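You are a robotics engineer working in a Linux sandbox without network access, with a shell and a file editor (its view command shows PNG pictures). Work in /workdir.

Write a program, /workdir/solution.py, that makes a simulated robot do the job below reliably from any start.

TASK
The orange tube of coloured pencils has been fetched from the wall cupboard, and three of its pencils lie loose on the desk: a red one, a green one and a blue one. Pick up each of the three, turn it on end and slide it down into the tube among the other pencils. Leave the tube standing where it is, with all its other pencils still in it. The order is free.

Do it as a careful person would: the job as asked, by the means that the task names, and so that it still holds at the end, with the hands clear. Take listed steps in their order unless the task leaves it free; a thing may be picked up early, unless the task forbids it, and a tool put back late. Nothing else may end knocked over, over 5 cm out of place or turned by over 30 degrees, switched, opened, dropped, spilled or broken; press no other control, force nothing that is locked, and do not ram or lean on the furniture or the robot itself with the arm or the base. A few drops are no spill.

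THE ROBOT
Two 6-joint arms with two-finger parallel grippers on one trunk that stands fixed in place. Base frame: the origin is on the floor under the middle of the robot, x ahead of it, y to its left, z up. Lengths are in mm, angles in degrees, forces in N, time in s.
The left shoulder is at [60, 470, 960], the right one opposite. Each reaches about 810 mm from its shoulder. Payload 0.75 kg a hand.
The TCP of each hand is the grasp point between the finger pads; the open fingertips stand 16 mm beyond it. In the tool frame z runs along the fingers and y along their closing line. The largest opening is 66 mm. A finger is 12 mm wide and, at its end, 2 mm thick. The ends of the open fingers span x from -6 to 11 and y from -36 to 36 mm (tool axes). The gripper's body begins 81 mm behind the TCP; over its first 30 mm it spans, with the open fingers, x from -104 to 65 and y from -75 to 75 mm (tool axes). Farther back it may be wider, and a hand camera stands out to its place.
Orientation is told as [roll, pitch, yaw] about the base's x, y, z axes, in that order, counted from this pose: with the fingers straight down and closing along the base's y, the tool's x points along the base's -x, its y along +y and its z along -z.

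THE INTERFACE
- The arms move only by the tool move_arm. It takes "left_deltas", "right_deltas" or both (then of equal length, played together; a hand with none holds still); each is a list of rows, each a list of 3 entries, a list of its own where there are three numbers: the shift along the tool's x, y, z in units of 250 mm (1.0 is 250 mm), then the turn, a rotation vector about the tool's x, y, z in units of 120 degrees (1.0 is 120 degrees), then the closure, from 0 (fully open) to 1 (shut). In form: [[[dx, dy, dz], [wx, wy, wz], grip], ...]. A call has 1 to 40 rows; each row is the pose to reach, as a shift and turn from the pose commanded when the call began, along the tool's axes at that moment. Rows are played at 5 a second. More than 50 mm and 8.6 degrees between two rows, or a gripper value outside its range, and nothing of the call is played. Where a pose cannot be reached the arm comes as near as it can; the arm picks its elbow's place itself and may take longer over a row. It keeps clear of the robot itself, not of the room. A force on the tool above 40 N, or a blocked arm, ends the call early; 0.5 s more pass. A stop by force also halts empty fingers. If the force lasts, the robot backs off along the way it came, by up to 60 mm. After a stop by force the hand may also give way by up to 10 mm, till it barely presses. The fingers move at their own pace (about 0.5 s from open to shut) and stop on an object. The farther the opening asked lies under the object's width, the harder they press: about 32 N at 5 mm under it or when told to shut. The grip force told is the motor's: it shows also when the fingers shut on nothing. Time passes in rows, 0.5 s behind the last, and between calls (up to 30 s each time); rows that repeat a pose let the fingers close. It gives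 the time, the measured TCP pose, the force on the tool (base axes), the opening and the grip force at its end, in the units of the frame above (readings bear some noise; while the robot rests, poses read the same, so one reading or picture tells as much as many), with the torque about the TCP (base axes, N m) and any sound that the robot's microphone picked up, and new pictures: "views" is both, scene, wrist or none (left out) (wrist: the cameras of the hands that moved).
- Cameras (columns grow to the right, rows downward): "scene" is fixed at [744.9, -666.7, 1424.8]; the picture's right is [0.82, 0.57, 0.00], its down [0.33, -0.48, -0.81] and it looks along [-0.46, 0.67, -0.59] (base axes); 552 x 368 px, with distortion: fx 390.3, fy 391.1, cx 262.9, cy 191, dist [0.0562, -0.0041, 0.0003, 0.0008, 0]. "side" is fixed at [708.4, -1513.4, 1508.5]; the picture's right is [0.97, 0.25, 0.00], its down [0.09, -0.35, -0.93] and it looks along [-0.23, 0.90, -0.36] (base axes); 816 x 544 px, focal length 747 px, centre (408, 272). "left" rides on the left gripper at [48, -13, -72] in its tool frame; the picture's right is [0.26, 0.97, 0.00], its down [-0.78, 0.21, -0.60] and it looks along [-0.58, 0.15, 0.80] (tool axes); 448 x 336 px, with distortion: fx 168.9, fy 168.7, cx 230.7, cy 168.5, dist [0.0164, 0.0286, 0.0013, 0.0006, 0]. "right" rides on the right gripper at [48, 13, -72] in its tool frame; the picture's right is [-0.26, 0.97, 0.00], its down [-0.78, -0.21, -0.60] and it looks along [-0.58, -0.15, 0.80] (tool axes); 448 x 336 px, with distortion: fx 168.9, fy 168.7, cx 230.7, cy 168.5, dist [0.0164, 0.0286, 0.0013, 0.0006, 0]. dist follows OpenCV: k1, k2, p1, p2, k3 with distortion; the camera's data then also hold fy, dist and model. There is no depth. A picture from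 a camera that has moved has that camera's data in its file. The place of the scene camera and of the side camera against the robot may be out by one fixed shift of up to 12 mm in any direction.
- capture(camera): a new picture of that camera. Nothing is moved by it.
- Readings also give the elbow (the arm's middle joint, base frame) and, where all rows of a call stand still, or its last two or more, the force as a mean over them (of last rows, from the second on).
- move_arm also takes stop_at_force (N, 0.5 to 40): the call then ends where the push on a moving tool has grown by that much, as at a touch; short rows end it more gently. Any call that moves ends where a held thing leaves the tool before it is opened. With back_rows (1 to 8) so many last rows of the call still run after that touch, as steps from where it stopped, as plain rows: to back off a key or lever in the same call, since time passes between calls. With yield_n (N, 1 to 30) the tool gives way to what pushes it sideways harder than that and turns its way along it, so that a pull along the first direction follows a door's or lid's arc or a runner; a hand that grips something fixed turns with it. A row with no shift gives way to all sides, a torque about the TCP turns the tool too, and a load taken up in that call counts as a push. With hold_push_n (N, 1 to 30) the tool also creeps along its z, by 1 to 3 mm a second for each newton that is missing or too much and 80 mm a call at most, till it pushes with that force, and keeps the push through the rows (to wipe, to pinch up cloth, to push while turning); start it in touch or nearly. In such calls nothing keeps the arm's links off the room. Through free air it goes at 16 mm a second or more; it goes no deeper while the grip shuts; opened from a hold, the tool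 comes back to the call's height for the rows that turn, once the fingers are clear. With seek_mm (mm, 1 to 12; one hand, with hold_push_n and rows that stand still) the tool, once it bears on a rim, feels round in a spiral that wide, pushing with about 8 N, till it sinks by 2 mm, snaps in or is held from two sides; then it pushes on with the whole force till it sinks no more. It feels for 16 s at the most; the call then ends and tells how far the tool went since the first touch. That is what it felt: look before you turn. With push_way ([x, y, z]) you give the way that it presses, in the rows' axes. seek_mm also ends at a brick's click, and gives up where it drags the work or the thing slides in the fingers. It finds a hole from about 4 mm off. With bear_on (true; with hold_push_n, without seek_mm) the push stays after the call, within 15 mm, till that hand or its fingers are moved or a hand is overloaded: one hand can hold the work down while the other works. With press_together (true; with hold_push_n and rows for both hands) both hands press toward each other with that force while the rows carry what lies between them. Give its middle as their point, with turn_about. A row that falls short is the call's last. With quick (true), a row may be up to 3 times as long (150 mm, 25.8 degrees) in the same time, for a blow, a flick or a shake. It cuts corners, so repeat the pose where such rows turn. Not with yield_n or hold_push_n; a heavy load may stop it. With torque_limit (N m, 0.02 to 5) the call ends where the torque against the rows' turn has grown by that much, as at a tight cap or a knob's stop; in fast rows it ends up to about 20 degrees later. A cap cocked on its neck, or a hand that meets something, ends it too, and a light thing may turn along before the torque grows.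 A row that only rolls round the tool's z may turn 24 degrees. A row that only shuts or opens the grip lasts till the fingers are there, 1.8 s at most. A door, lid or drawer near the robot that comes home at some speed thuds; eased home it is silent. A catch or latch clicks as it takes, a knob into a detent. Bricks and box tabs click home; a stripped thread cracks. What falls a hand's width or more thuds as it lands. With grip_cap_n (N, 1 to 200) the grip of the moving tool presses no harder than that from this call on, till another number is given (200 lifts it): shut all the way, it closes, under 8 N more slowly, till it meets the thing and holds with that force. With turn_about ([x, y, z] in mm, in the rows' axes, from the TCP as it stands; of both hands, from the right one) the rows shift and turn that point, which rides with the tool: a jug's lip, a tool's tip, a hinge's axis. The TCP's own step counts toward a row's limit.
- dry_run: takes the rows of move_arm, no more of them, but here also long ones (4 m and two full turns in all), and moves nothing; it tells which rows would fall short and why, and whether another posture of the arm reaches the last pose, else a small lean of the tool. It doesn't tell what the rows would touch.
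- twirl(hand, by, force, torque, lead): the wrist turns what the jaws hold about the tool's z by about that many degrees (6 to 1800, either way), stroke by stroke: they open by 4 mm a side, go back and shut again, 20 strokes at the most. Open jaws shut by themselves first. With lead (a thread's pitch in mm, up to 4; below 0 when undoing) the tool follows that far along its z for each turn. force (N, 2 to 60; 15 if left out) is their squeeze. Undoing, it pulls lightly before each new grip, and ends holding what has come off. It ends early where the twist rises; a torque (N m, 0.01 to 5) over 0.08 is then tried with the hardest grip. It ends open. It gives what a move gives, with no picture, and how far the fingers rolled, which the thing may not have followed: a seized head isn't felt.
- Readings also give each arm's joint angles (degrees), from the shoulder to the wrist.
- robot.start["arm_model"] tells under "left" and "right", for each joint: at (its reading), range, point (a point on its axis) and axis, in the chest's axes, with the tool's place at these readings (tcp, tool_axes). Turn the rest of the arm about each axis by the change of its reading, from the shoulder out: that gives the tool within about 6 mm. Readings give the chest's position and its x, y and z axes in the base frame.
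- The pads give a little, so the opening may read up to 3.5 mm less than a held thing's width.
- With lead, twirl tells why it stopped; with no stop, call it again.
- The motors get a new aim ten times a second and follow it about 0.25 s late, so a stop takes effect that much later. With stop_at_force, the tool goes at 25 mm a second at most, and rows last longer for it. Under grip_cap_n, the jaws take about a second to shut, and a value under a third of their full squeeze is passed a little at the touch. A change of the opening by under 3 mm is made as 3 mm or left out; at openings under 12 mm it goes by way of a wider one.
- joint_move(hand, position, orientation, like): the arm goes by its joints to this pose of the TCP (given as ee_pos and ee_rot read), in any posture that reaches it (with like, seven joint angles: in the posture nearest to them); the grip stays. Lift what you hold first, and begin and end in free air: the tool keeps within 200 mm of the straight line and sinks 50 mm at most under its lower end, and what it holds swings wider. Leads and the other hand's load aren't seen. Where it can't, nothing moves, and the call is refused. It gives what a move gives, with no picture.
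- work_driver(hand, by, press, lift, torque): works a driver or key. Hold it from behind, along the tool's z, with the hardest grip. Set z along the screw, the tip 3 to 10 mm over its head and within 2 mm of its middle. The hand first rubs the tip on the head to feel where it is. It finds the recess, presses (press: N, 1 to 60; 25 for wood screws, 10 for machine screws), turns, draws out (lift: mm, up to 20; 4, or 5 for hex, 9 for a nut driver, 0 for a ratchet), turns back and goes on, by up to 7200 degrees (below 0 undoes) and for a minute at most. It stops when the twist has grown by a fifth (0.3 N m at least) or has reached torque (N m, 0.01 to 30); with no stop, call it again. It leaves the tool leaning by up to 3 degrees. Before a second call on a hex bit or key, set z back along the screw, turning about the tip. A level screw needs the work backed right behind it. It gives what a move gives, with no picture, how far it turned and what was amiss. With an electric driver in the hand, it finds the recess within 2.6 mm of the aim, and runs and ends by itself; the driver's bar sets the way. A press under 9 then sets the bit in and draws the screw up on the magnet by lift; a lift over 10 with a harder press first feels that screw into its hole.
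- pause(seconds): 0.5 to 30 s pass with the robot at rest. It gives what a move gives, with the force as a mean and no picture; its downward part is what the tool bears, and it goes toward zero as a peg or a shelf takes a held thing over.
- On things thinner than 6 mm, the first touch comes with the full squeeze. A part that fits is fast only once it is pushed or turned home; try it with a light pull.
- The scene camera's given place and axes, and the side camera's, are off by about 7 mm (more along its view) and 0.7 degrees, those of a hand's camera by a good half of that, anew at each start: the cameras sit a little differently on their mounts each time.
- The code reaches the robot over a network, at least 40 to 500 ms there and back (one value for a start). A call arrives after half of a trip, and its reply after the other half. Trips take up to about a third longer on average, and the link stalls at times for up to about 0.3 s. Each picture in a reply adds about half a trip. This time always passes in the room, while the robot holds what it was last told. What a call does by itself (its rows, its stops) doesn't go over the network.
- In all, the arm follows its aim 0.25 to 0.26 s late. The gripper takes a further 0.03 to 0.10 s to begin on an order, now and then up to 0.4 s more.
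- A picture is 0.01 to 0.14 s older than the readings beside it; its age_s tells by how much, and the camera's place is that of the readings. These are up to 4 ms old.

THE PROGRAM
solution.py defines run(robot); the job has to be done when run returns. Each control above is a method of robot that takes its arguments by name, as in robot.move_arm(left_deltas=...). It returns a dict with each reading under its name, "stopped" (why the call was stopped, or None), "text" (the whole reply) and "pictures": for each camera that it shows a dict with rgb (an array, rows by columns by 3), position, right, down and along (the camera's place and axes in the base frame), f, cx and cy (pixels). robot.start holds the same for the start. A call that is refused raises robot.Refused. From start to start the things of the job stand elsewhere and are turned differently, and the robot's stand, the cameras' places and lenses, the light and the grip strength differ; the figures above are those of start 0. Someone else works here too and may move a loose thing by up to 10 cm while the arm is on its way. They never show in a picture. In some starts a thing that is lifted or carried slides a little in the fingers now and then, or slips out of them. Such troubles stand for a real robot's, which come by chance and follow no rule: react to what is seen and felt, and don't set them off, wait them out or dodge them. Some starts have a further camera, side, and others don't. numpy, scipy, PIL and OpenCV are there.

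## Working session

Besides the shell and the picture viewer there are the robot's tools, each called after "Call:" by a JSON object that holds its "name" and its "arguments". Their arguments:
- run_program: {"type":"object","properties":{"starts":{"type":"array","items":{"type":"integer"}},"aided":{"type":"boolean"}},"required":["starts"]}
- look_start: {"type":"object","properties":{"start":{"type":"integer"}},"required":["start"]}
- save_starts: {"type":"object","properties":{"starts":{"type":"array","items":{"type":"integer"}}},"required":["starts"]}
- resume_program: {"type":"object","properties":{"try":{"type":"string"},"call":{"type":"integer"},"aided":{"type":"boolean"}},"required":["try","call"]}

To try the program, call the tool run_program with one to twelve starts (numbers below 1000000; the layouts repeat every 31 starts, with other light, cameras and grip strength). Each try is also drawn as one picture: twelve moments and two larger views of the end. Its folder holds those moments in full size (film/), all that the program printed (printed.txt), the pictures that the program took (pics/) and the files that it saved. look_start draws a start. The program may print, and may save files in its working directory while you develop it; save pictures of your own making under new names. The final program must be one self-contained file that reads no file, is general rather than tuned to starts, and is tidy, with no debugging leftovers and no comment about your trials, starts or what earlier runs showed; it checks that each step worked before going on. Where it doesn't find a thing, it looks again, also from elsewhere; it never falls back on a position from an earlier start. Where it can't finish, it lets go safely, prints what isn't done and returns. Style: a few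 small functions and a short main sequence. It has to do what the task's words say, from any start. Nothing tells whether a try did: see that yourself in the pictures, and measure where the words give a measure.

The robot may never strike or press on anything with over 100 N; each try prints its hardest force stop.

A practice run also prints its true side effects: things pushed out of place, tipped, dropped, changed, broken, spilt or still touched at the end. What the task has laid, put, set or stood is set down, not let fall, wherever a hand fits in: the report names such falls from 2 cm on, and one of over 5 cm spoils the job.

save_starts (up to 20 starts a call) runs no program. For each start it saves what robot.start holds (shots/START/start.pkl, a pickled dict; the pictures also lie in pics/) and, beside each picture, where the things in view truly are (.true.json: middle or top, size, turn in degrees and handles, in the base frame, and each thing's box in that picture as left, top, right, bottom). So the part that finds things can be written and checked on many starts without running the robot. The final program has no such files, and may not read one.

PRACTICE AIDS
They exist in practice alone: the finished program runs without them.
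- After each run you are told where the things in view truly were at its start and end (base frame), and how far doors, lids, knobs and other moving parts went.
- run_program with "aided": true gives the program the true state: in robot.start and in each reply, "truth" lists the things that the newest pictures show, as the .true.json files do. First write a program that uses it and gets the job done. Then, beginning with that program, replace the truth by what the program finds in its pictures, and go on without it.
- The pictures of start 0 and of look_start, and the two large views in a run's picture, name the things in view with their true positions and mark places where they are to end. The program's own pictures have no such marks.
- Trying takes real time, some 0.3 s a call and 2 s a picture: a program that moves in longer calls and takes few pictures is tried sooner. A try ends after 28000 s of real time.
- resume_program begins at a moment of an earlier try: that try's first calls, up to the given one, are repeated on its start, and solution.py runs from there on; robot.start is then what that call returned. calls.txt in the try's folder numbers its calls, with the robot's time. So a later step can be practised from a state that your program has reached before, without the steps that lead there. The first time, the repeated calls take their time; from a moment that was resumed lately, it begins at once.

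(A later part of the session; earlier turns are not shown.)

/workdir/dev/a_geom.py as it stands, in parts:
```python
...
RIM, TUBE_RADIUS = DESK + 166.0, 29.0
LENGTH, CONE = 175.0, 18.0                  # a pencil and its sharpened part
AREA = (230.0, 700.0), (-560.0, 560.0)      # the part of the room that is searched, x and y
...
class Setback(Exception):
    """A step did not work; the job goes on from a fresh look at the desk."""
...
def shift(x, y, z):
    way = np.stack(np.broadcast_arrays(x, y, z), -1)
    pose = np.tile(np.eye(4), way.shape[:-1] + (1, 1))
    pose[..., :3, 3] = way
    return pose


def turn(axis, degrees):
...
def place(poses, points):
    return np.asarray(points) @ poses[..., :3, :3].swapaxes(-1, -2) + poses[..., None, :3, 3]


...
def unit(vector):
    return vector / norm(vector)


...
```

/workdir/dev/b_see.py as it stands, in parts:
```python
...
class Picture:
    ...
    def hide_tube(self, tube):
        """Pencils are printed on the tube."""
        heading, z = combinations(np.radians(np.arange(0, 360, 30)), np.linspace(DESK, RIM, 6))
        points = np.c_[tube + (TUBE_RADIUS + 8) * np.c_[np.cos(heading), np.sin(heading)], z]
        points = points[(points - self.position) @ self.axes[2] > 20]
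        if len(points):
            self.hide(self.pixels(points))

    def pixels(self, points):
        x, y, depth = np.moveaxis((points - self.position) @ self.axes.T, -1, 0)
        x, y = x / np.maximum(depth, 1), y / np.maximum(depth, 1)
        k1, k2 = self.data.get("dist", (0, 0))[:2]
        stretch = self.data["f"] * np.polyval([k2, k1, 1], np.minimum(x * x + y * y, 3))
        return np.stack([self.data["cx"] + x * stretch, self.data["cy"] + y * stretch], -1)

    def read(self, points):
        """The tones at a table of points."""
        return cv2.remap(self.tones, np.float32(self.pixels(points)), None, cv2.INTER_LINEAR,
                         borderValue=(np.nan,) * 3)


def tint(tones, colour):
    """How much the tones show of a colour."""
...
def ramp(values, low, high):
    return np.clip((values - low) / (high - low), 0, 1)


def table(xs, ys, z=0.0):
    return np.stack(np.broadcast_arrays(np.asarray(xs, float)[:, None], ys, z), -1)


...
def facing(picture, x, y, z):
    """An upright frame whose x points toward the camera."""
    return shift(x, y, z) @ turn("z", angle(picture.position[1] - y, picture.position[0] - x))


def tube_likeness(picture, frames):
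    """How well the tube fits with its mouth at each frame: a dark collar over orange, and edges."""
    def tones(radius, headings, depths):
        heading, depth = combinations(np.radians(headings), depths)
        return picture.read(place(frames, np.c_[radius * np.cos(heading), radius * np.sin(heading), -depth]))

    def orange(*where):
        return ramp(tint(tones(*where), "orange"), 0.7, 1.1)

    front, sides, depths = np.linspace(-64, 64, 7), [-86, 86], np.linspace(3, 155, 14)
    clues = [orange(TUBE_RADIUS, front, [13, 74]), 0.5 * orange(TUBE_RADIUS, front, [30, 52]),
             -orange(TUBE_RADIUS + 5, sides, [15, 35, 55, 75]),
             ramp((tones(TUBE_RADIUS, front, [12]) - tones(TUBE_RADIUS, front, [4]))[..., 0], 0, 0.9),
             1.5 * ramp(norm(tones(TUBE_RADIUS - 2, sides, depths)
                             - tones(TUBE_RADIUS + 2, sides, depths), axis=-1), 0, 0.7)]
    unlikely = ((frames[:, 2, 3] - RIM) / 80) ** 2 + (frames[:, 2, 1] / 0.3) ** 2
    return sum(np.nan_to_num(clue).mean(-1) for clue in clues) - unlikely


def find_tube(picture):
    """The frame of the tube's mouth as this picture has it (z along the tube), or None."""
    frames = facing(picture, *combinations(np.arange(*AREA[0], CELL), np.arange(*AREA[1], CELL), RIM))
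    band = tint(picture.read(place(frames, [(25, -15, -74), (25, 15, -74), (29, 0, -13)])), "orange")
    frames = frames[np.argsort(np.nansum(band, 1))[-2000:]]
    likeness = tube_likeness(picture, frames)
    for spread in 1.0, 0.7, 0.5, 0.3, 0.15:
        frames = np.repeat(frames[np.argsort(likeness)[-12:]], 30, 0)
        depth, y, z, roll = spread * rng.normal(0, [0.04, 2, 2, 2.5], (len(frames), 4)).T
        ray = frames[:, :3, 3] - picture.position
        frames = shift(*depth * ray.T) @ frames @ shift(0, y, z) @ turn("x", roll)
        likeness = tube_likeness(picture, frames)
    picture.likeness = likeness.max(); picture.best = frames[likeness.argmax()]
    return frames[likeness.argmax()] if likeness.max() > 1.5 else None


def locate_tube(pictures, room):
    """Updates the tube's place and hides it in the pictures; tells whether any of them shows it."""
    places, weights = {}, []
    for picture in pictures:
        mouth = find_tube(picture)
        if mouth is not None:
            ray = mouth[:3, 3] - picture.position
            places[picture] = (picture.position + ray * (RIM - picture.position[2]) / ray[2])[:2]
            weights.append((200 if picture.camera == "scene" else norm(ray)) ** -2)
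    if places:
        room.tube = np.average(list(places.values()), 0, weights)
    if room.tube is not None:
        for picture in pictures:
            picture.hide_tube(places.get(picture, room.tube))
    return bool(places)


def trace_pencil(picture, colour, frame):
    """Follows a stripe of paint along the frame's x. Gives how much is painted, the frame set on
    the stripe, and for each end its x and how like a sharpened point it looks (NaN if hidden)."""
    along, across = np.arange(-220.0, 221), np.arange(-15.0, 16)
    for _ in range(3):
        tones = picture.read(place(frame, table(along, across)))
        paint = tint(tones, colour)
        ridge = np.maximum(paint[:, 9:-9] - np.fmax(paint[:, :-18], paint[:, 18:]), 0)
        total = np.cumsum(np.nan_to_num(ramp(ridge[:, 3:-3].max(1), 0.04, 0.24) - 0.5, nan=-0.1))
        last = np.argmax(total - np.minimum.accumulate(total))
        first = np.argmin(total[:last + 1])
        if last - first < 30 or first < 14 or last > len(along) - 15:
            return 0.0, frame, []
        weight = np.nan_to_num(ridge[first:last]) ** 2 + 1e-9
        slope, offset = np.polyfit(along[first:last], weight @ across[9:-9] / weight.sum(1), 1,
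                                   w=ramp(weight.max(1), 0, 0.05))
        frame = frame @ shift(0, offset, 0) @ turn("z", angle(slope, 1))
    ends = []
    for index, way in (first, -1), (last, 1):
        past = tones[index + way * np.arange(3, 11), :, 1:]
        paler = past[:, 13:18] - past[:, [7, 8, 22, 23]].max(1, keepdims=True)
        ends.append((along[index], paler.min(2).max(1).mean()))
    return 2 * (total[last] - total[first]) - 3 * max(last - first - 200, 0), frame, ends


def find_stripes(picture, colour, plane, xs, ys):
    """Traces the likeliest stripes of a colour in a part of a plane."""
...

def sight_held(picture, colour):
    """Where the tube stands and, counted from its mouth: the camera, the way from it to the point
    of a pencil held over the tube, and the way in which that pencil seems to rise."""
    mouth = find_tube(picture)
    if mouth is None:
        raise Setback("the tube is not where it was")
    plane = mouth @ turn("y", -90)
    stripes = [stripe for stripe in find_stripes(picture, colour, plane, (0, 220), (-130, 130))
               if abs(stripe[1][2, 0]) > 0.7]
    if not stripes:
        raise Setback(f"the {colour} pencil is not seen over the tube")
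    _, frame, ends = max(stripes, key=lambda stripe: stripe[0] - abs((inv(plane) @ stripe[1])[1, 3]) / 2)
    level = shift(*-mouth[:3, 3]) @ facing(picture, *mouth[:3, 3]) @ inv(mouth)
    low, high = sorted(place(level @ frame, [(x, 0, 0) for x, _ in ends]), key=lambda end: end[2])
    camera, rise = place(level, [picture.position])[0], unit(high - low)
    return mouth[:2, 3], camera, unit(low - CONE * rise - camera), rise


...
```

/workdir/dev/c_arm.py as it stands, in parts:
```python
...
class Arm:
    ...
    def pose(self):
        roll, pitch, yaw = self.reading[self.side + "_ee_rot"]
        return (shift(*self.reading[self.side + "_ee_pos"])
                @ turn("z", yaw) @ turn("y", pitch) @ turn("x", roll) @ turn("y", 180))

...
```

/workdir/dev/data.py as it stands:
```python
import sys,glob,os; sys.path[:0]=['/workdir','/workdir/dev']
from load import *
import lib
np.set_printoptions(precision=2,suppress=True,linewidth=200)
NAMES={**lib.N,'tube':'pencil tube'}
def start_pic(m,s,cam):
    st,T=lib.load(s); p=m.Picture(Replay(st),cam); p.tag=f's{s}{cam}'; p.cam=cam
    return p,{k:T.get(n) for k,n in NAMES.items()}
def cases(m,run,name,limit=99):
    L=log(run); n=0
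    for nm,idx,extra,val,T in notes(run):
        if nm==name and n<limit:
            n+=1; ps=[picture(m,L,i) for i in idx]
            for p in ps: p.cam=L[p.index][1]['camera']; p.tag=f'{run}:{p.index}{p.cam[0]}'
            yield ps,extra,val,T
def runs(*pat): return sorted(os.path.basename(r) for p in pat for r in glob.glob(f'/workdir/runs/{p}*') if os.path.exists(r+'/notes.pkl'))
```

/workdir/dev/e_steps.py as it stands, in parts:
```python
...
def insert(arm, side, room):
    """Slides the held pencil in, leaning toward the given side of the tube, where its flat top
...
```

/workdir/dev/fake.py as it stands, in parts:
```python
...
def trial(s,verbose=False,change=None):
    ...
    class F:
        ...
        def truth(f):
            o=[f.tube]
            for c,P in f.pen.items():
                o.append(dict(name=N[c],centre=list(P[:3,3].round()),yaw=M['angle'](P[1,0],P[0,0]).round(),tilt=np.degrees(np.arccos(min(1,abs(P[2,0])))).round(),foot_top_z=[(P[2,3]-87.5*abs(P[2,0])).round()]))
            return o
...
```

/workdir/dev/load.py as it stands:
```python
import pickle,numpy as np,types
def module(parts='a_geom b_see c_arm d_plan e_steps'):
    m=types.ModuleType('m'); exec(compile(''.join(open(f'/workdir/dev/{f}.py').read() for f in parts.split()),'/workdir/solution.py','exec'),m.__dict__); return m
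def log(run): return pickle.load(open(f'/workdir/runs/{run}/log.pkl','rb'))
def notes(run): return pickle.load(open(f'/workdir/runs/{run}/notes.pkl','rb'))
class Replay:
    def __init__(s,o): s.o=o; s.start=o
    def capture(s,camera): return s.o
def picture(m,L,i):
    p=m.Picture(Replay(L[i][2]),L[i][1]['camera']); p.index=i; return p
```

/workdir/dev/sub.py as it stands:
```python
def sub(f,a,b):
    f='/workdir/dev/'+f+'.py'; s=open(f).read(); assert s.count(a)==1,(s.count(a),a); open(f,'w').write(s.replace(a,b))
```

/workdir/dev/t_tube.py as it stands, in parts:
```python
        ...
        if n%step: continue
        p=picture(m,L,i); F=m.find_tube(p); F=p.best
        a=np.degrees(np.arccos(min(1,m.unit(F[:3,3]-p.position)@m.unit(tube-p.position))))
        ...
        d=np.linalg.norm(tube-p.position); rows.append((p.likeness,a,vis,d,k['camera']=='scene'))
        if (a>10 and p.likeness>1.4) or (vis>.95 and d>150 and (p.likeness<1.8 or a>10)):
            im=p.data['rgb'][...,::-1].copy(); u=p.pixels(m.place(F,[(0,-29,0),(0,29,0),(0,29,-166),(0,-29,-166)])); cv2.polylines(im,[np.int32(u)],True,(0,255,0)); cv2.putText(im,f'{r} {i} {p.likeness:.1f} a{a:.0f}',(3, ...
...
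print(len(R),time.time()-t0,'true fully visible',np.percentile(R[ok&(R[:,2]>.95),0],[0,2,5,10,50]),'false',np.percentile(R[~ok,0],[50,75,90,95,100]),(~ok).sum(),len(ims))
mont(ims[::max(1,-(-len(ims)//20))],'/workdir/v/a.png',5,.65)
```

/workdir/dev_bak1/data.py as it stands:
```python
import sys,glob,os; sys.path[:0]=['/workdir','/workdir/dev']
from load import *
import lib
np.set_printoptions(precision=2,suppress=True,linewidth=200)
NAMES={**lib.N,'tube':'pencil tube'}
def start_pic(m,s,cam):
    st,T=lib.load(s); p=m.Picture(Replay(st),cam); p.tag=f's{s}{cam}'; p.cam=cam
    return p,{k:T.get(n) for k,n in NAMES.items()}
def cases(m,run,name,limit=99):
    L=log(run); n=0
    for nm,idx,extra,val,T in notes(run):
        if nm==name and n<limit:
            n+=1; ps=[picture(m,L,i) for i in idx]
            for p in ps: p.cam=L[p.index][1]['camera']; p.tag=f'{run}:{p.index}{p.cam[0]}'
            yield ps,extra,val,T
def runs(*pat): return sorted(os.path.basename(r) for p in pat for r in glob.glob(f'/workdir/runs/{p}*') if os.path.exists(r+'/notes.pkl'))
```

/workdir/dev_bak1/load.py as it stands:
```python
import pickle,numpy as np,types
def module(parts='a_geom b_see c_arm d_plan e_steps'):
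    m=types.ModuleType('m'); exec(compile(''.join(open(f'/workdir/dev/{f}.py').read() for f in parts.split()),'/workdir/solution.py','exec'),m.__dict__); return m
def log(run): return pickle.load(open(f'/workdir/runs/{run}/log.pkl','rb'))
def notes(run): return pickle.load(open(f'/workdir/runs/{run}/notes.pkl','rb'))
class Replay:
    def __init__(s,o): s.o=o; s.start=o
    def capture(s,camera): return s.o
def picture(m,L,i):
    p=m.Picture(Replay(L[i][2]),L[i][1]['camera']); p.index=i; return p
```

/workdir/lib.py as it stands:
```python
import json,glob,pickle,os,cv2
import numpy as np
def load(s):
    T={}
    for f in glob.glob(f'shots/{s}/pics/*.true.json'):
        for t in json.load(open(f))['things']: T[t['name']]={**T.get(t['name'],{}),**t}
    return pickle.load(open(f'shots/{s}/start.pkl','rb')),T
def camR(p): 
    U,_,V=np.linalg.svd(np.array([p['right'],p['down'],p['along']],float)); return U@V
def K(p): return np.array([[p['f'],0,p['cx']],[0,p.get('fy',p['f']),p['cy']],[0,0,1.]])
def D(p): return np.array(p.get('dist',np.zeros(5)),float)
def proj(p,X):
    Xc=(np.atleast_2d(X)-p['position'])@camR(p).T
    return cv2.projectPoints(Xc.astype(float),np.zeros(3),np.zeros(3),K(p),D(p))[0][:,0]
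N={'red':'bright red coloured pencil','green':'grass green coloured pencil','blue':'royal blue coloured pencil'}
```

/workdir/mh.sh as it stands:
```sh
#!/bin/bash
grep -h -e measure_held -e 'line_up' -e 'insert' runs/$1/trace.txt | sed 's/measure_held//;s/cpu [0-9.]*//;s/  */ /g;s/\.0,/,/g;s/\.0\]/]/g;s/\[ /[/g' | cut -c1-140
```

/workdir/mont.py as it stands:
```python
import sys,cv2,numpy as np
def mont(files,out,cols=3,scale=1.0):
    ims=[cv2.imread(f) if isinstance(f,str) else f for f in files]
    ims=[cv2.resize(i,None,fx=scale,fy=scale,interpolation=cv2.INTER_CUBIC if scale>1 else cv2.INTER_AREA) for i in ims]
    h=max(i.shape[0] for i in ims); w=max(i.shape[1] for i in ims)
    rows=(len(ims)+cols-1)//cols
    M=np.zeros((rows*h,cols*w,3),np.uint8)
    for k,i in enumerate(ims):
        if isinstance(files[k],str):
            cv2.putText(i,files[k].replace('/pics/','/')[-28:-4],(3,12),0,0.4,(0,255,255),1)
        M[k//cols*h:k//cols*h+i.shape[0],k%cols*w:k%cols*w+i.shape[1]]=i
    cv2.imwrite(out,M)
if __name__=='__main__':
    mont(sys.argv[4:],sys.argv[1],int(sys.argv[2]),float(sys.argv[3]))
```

```bash
cd /workdir && cat > dev/t_held.py <<'E'
from data import *
import cv2
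from mont import mont
m=module(); ims=[]
for r in runs(*sys.argv[2:]):
    E=[]
    for ps,e,v,T in cases(m,r,'measure_held',int(sys.argv[1])):
        c=e[1]; P=T[c]
        if np.linalg.norm(np.subtract(P['centre'],T['tube']['centre'])[:2])>45: continue
        def show(p,txt):
            im=p.data['rgb'][:190,:,::-1].copy(); cv2.putText(im,f'{p.tag} {txt}',(3,185),0,.5,(0,255,255),1); ims.append(im)
        S=[]
        for p in ps:
            try: S.append(m.sight_held(p,c))
            except m.Setback as x: show(p,str(x))
        if len(S)<2: continue
        tubes,cams,rays,rises=map(np.array,zip(*S)); n=np.cross(rays,rises)
        t=((cams[::-1]-cams)*n[::-1]).sum(1)/(rays*n[::-1]).sum(1); ends=cams+rays*t[:,None]; up=np.cross(*n); up=m.unit(up*up[2])
        z=P['foot_top_z'][0]-916; arm=(e[0]@m.inv(m.PINCH))[2,3]-155*up[2]-916
        mid=ends[0]+up*(P['centre'][2]-916-ends[0,2])/up[2]
        E.append([*(ends[:,2]-z),arm-z,*(mid[:2]-np.subtract(P['centre'],T['tube']['centre'])[:2])])
        for p,d in zip(ps,E[-1]):
            if abs(d-4)>8: show(p,f'{d:.0f}')
    if E: E=np.array(E); print(r,len(E),'med',np.median(E,0).round(1),'min',E.min(0).round(),'max',E.max(0).round())
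print(len(ims))
if ims: mont(ims[::max(1,-(-len(ims)//12))],'/workdir/v/a.png',3,1.0)
E
python dev/t_held.py 60 012
```

```text
012_start0 60 med [ 7.3  7.5  3.2 -2.4 -2.3] min [ 1.  1. -1. -5. -5.] max [18. 17.  6.  3.  3.]
012_start2 14 med [  7.5   5.9 -11.5   0.2  -1.9] min [  5.   1. -15.  -1.  -4.] max [15. 16.  7.  3.  2.]
012_start23 12 med [ 6.2  5.3  3.5 -0.2  1.4] min [ 2.  1. -1. -3. -2.] max [ 9. 61. 12.  2.  2.]
012_start4 34 med [8.  7.5 2.9 0.9 3.4] min [ 1. -1. -2. -2. -3.] max [13. 14.  8.  3.  6.]
012_start5 7 med [ 7.4  3.9 -1.8 -1.1 -3.1] min [ 3.  2. -2. -4. -7.] max [10. 11. -1.  1.  1.]
012_start8 19 med [ 5.8  4.6  6.6 -2.  -0.3] min [ 0.  0. -1. -3. -4.] max [10. 10. 11. -1.  5.]
29
```

View /workdir/v/a.png

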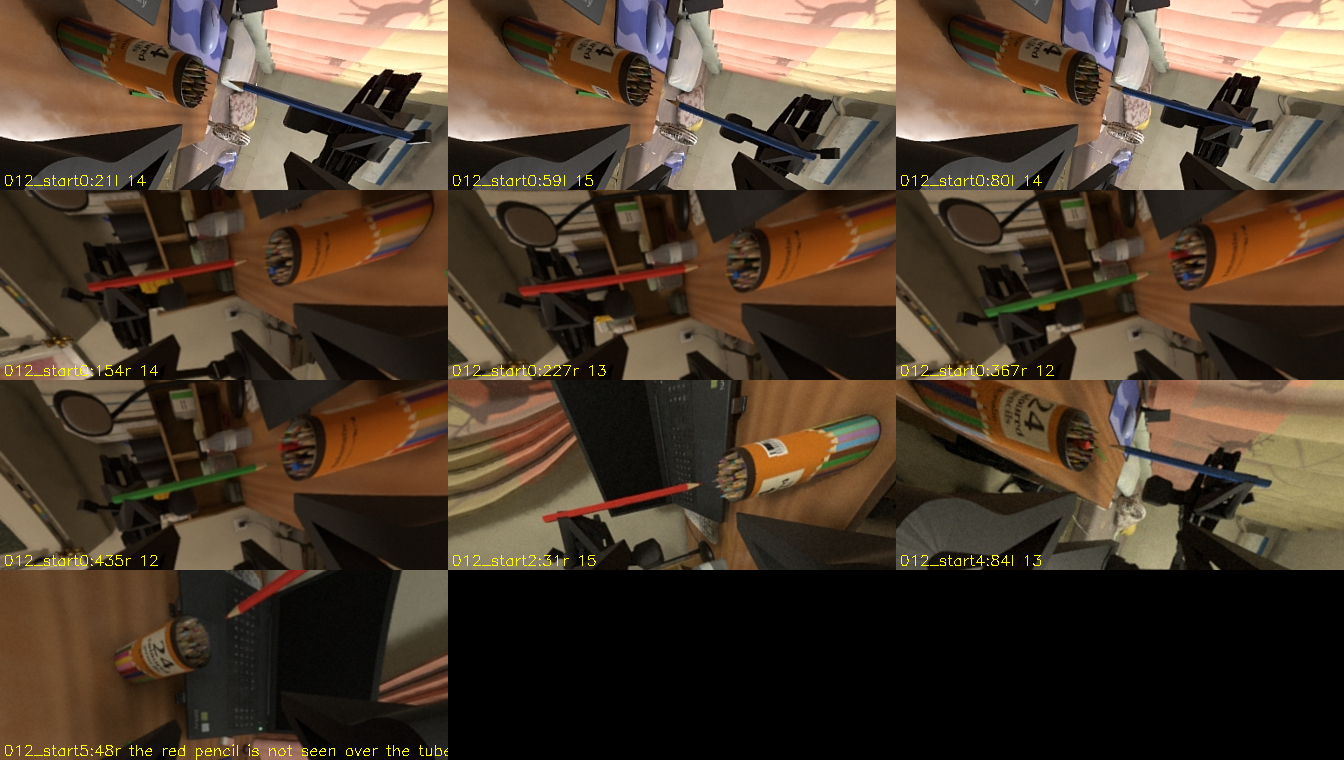

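```bash
cd /workdir && cat > dev/t_tops.py <<'E'
from data import *
import cv2
from mont import mont
m=module(); ims=[]
for r in runs(*sys.argv[1:]):
    L=log(r); T={}
    for i,(nm,k,o) in enumerate(L[:-1]):
        for t in o.get('truth',[]): T[t['name']]=t
        if nm=='capture' and L[i-1][0]=='capture' and 'scene' not in (k['camera'],L[i-1][1]['camera'],L[i-2][1].get('camera')):
            for j in (i-1,i):
                p=picture(m,L,j); u=p.pixels(np.r_[T['pencil tube']['centre'][:2],920.])
                im=cv2.resize(cv2.getRectSubPix(p.data['rgb'][...,::-1].copy(),(90,90),tuple(u)),(180,180),interpolation=cv2.INTER_CUBIC); im=cv2.convertScaleAbs(im,alpha=1.7); cv2.putText(im,f'{r[9:]} {j}',(3,12),0,.45,(0,255,255),1); ims.append(im)
mont(ims,'/workdir/v/a.png',6,1.0)
E
python dev/t_tops.py 012_start2 012_start4 012_start0 012_start8
```

```text
(no output)
```

View /workdir/v/a.png

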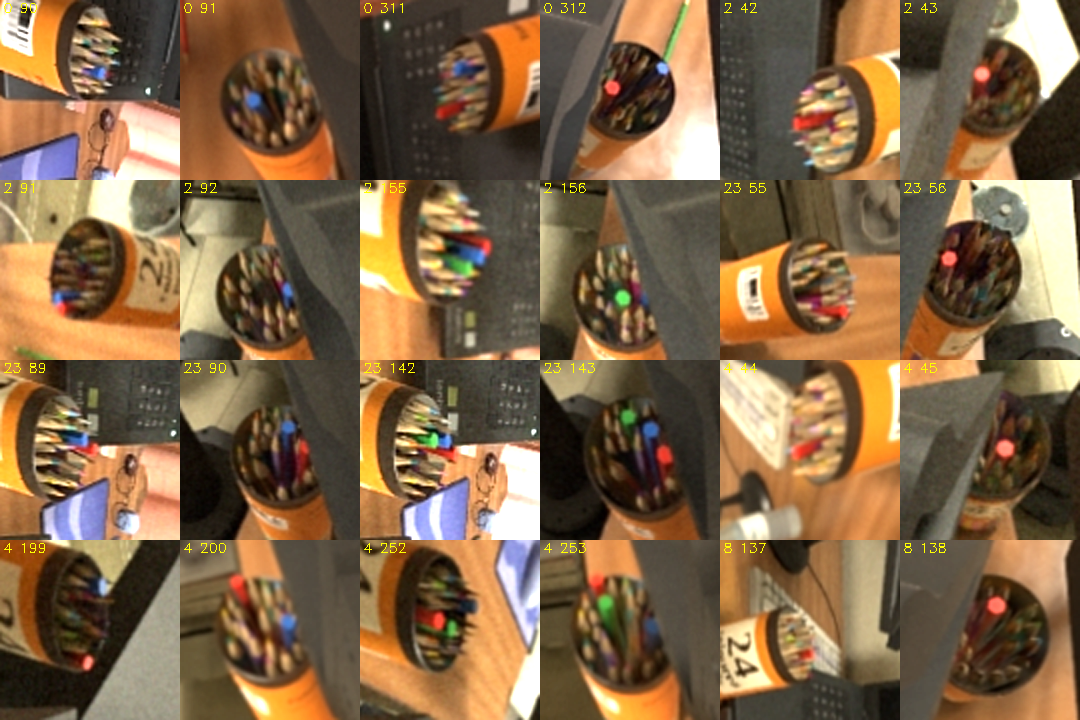

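```bash
cd /workdir && cat > dev/t_prof.py <<'E'
from data import *
import cv2
from mont import mont
m=module(); ims=[]
for r in runs('012'):
    for k,(ps,e,v,T) in enumerate(cases(m,r,'measure_held',7)):
        if k not in (3,6) or v is None: continue
        for p in ps:
            F=m.find_tube(p); h,d=np.meshgrid(np.radians(np.linspace(-90,90,120)),np.arange(-10,35,.25))
            t=p.read(m.place(F,np.stack([29*np.cos(h),29*np.sin(h),-d],-1)))
            im=np.uint8(np.clip(np.nan_to_num(np.exp(t)*1.8),0,255))[...,::-1].copy()
            for z in (0,4,12): im[(z+10)*4,::3]=(0,255,0)
            ims.append(im)
mont(ims,'/workdir/v/a.png',11,1.0)
E
python dev/t_prof.py
```

```text
(no output)
```

View /workdir/v/a.png

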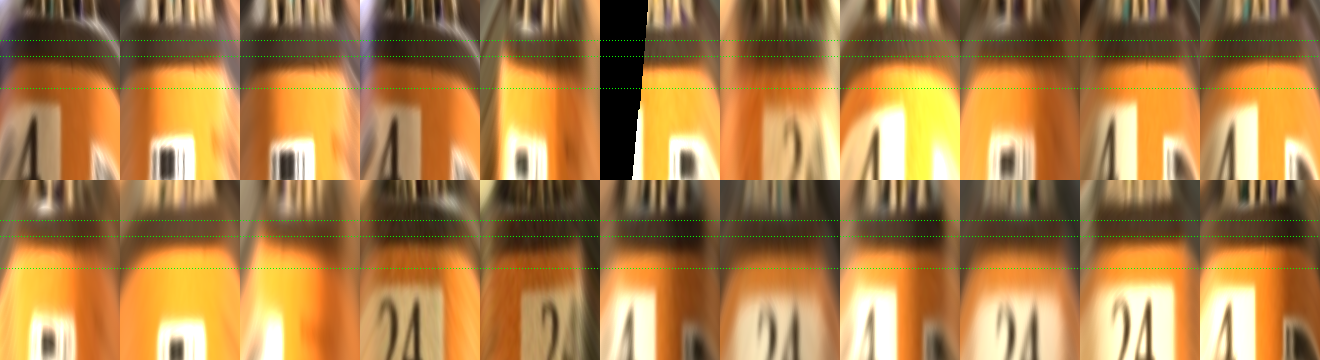

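```bash
cd /workdir && python - <<'E'
import sys; sys.path.insert(0,'/workdir/dev')
from sub import sub
sub('a_geom','175.0, 18.0 ','175.0, 21.0 ')
sub('b_see','''    clues = [orange(TUBE_RADIUS, front, [13, 74]), 0.5 * orange(TUBE_RADIUS, front, [30, 52]),
             -orange(TUBE_RADIUS + 5, sides, [15, 35, 55, 75]),
             ramp((tones(TUBE_RADIUS, front, [12]) - tones(TUBE_RADIUS, front, [4]))[..., 0], 0, 0.9),
''','''    clues = [1.5 * orange(TUBE_RADIUS, front, [15, 76]), 0.5 * orange(TUBE_RADIUS, front, [32, 54]),
             -orange(TUBE_RADIUS + 5, sides, [15, 35, 55, 75]),
             ramp((tones(TUBE_RADIUS, front, [12, 14]) - tones(TUBE_RADIUS, front, [8, 5]))[..., 0], 0, 0.9),
''')
sub('b_see','[(25, -15, -74), (25, 15, -74), (29, 0, -13)]','[(25, -15, -76), (25, 15, -76), (29, 0, -15)]')
s=open('dev/b_see.py').read()
a=s.index('def locate_tube'); b=s.index('def trace_pencil')
s=s[:a]+'''def locate_tube(pictures, room):
    """Updates the tube's place and hides it in the pictures; tells whether any of them shows it."""
    sightings = []
    for picture in pictures:
        mouth, likeness = find_tube(picture)
        tube = room.tube
        if likeness > 0:
            ray = mouth[:3, 3] - picture.position
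            tube = (mouth[:3, 3] + ray * (RIM - mouth[2, 3]) * ray[2] / (ray[2] ** 2 + 0.1 * ray @ ray))[:2]
            sightings.append((*tube, likeness, (200 if picture.camera == "scene" else norm(ray)) ** -2))
        if tube is not None:
            picture.hide_tube(tube)
    if sightings:
        tubes, likeness, weights = np.hsplit(np.array(sightings), [2, 3])
        agree = norm(tubes - tubes[likeness.argmax()], axis=1) < 70
        room.tube = np.average(tubes, 0, weights[:, 0] * agree)
    return bool(sightings)


'''+s[b:]
s=s.replace("return frames[likeness.argmax()] if likeness.max() > 1.5 else None","return frames[likeness.argmax()], likeness.max() - 2")
s=s.replace('''as this picture has it (z along the tube), or None."""''','''as this picture has it (z along the tube), and a likeness
    that is above 0 if it is the tube."""''')
a=s.index('def sight_held')
s=s[:a]+'''def centre_on_tube(picture):
    """From now on the picture's points count from the middle of the tube's mouth, which cancels
    the error in the camera's pose."""
    mouth, likeness = find_tube(picture)
    if likeness < 0:
        raise Setback("the tube is not where it was")
    level = shift(*-mouth[:3, 3]) @ facing(picture, *mouth[:3, 3]) @ inv(mouth)
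    picture.position, picture.axes = place(level, [picture.position])[0], picture.axes @ level[:3, :3].T
    return picture


def sight_held(view, colour):
    """The way from the camera to the point of a pencil held over the tube, and the normal of the
    plane in which that pencil is seen."""
    plane = facing(view, 0, 0, 0) @ turn("y", -90)
    stripes = [stripe for stripe in find_stripes(view, colour, plane, (0, 220), (-130, 130))
               if abs(stripe[1][2, 0]) > 0.7]
    if not stripes:
        raise Setback(f"the {colour} pencil is not seen over the tube")
    _, frame, ends = max(stripes, key=lambda stripe: stripe[0] - abs((inv(plane) @ stripe[1])[1, 3]) / 2)
    low, high = sorted(place(frame, [(x, 0, 0) for x, _ in ends]), key=lambda end: end[2])
    ray = low - CONE * unit(high - low) - view.position
    return ray, unit(np.cross(ray, high - low))


def measure_held(views, colour, expected_height):
    """The held pencil's point and upward direction, from two views centred on the tube."""
    cameras = np.array([view.position for view in views])
    rays, normals = map(np.array, zip(*(sight_held(view, colour) for view in views)))
    points = [cameras[i] + rays[i] * ((cameras[j] - cameras[i]) @ normals[j]) / (rays[i] @ normals[j])
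              for i, j in ((0, 1), (1, 0))]
    up = np.cross(*normals)
    height = np.median([points[0][2], points[1][2], expected_height])
    return points[0] + up * (height - points[0][2]) / up[2], unit(up * up[2])


def find_gap(views, colours, tried):
    """A spot in the tube's mouth that is away from the flat tops of the pencils of these colours,
    and from the spots tried before."""
    spots = table(np.arange(-24, 25, 1.5), np.arange(-24, 25, 1.5)).reshape(-1, 3)
    spots = spots[norm(spots, axis=1) < 24]
    crowding = (norm(spots, axis=1) / 17) ** 8 + norm(spots, axis=1) / 500
    for colour in colours:
        stubs = spots[:, None] + table([0], [0], np.arange(4, 13))
        paint = [np.nan_to_num(tint(view.read(stubs), colour) - tint(np.zeros(3), colour)).mean(1) for view in views]
        chance = np.exp(6 * sum(shown / max(shown.max(), 0.1) for shown in paint))
        views[0].tops = getattr(views[0], "tops", []) + [spots[chance.argmax()]]
        crowding += np.exp(-(cdist(spots, spots) / 9) ** 2) @ chance / chance.sum()
    for spot in tried:
        crowding += np.exp(-(norm(spots - spot, axis=1) / 9) ** 2)
    return spots[crowding.argmin()]


'''
open('dev/b_see.py','w').write(s)
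sub('t_tube',"F=m.find_tube(p); F=p.best","F=m.find_tube(p)[0]")
sub('t_tube',"(a>10 and p.likeness>1.4) or (vis>.95 and d>150 and (p.likeness<1.8","(a>10 and p.likeness>1.7) or (vis>.95 and d>150 and (p.likeness<2.1")
sub('t_held',"S.append(m.sight_held(p,c))","m.centre_on_tube(p); S.append((p.position,*m.sight_held(p,c)))")
sub('t_held',"tubes,cams,rays,rises=map(np.array,zip(*S)); n=np.cross(rays,rises)","cams,rays,n=map(np.array,zip(*S))")
E
cat > dev/t_gap.py <<'E'
from data import *
import cv2
from mont import mont
m=module(); ims=[]
for r in runs(*sys.argv[1:]):
    seen=set()
    for ps,e,v,T in cases(m,r,'measure_held',200):
        ins=[c for c in m.COLOURS if 830<T[c]['centre'][2]<850]
        if e[1] in seen or not ins or v is None: continue
        seen.add(e[1]); ps=[m.centre_on_tube(p) for p in ps]; spot=m.find_gap(ps,ins,[])
        print(r,ins,np.array(ps[0].tops)[:,:2].tolist(),spot[:2])
        for p in ps:
            u=p.pixels(np.r_[0,0,4.]); im=cv2.resize(cv2.getRectSubPix(p.data['rgb'][...,::-1].copy(),(60,60),tuple(u)),(180,180),interpolation=cv2.INTER_CUBIC); im=cv2.convertScaleAbs(im,alpha=1.7)
            for q,c in [(t,(0,255,255)) for t in ps[0].tops]+[(spot,(255,255,255))]: cv2.drawMarker(im,tuple(np.int32((p.pixels(q+[0,0,13])-u)*3+89.5)),c,cv2.MARKER_CROSS,7)
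            ims.append(im)
mont(ims[:32],'/workdir/v/a.png',8,1.0)
E
python dev/t_tube.py 1 012 009; python dev/t_held.py 60 012; python dev/t_gap.py 012; python - <<'E'
import sys; sys.path.insert(0,'dev')
from data import *
m=module(); print(np.sort([m.find_tube(start_pic(m,s,'scene')[0])[1]+2 for s in range(40)]).round(1))
E
```

```text
661 31.903108835220337 true fully visible [1.31 1.36 1.82 2.14 3.23] false [1.19 1.32 1.48 1.62 2.23] 59 66
012_start0 60 med [ 1.6  2.   3.1 -3.5 -1.7] min [-4. -3. -0. -7. -5.] max [11. 11.  7.  3.  2.]
012_start2 14 med [  1.5  -2.2 -11.5   0.2  -0.3] min [ -4.  -6. -15.  -2.  -6.] max [8. 9. 7. 3. 2.]
012_start23 11 med [ 0.7 -0.5  6.5 -0.1  0.9] min [-3. -7. -1. -2. -1.] max [ 4. 56. 12.  2.  4.]
012_start4 34 med [1.1 0.4 2.9 1.5 3.5] min [-6. -5. -2. -1. -2.] max [7. 7. 8. 3. 5.]
012_start5 6 med [-2.2 -4.1 -1.5 -1.9  1. ] min [-6. -8. -2. -3. -1.] max [ 2. -2. -1. -0.  2.]
012_start8 19 med [-2.1 -1.7  6.6 -1.1 -0.4] min [-6. -9. -1. -3. -4.] max [ 4.  4. 11. -0.  4.]
27
012_start0 ['blue'] [[-7.5, -6.0]] [7.5 4.5]
012_start0 ['red', 'blue'] [[10.5, 12.0], [-15.0, -12.0]] [ 4.5 -7.5]
012_start2 ['red'] [[12.0, 1.5]] [-7.5 -1.5]
012_start2 ['red', 'blue'] [[21.0, 4.5], [16.5, -1.5]] [-6.  -4.5]
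012_start23 ['red'] [[12.0, 3.0]] [-6. -6.]
012_start23 ['red', 'blue'] [[13.5, 1.5], [1.5, 9.0]] [-6.  -7.5]
012_start4 ['red'] [[-1.5, 4.5]] [  0.  -10.5]
012_start4 ['red', 'blue'] [[-7.5, 21.0], [13.5, -9.0]] [-6.  -1.5]
012_start8 ['red'] [[1.5, -10.5]] [-1.5  9. ]
[1.6 1.7 2.1 2.2 2.2 2.2 2.3 2.3 2.4 2.7 2.7 2.7 2.7 2.8 2.8 2.8 2.9 2.9 2.9 3.  3.  3.  3.  3.  3.  3.1 3.1 3.2 3.2 3.2 3.2 3.2 3.3 3.3 3.4 3.4 3.4 3.5 3.6 3.6]
```

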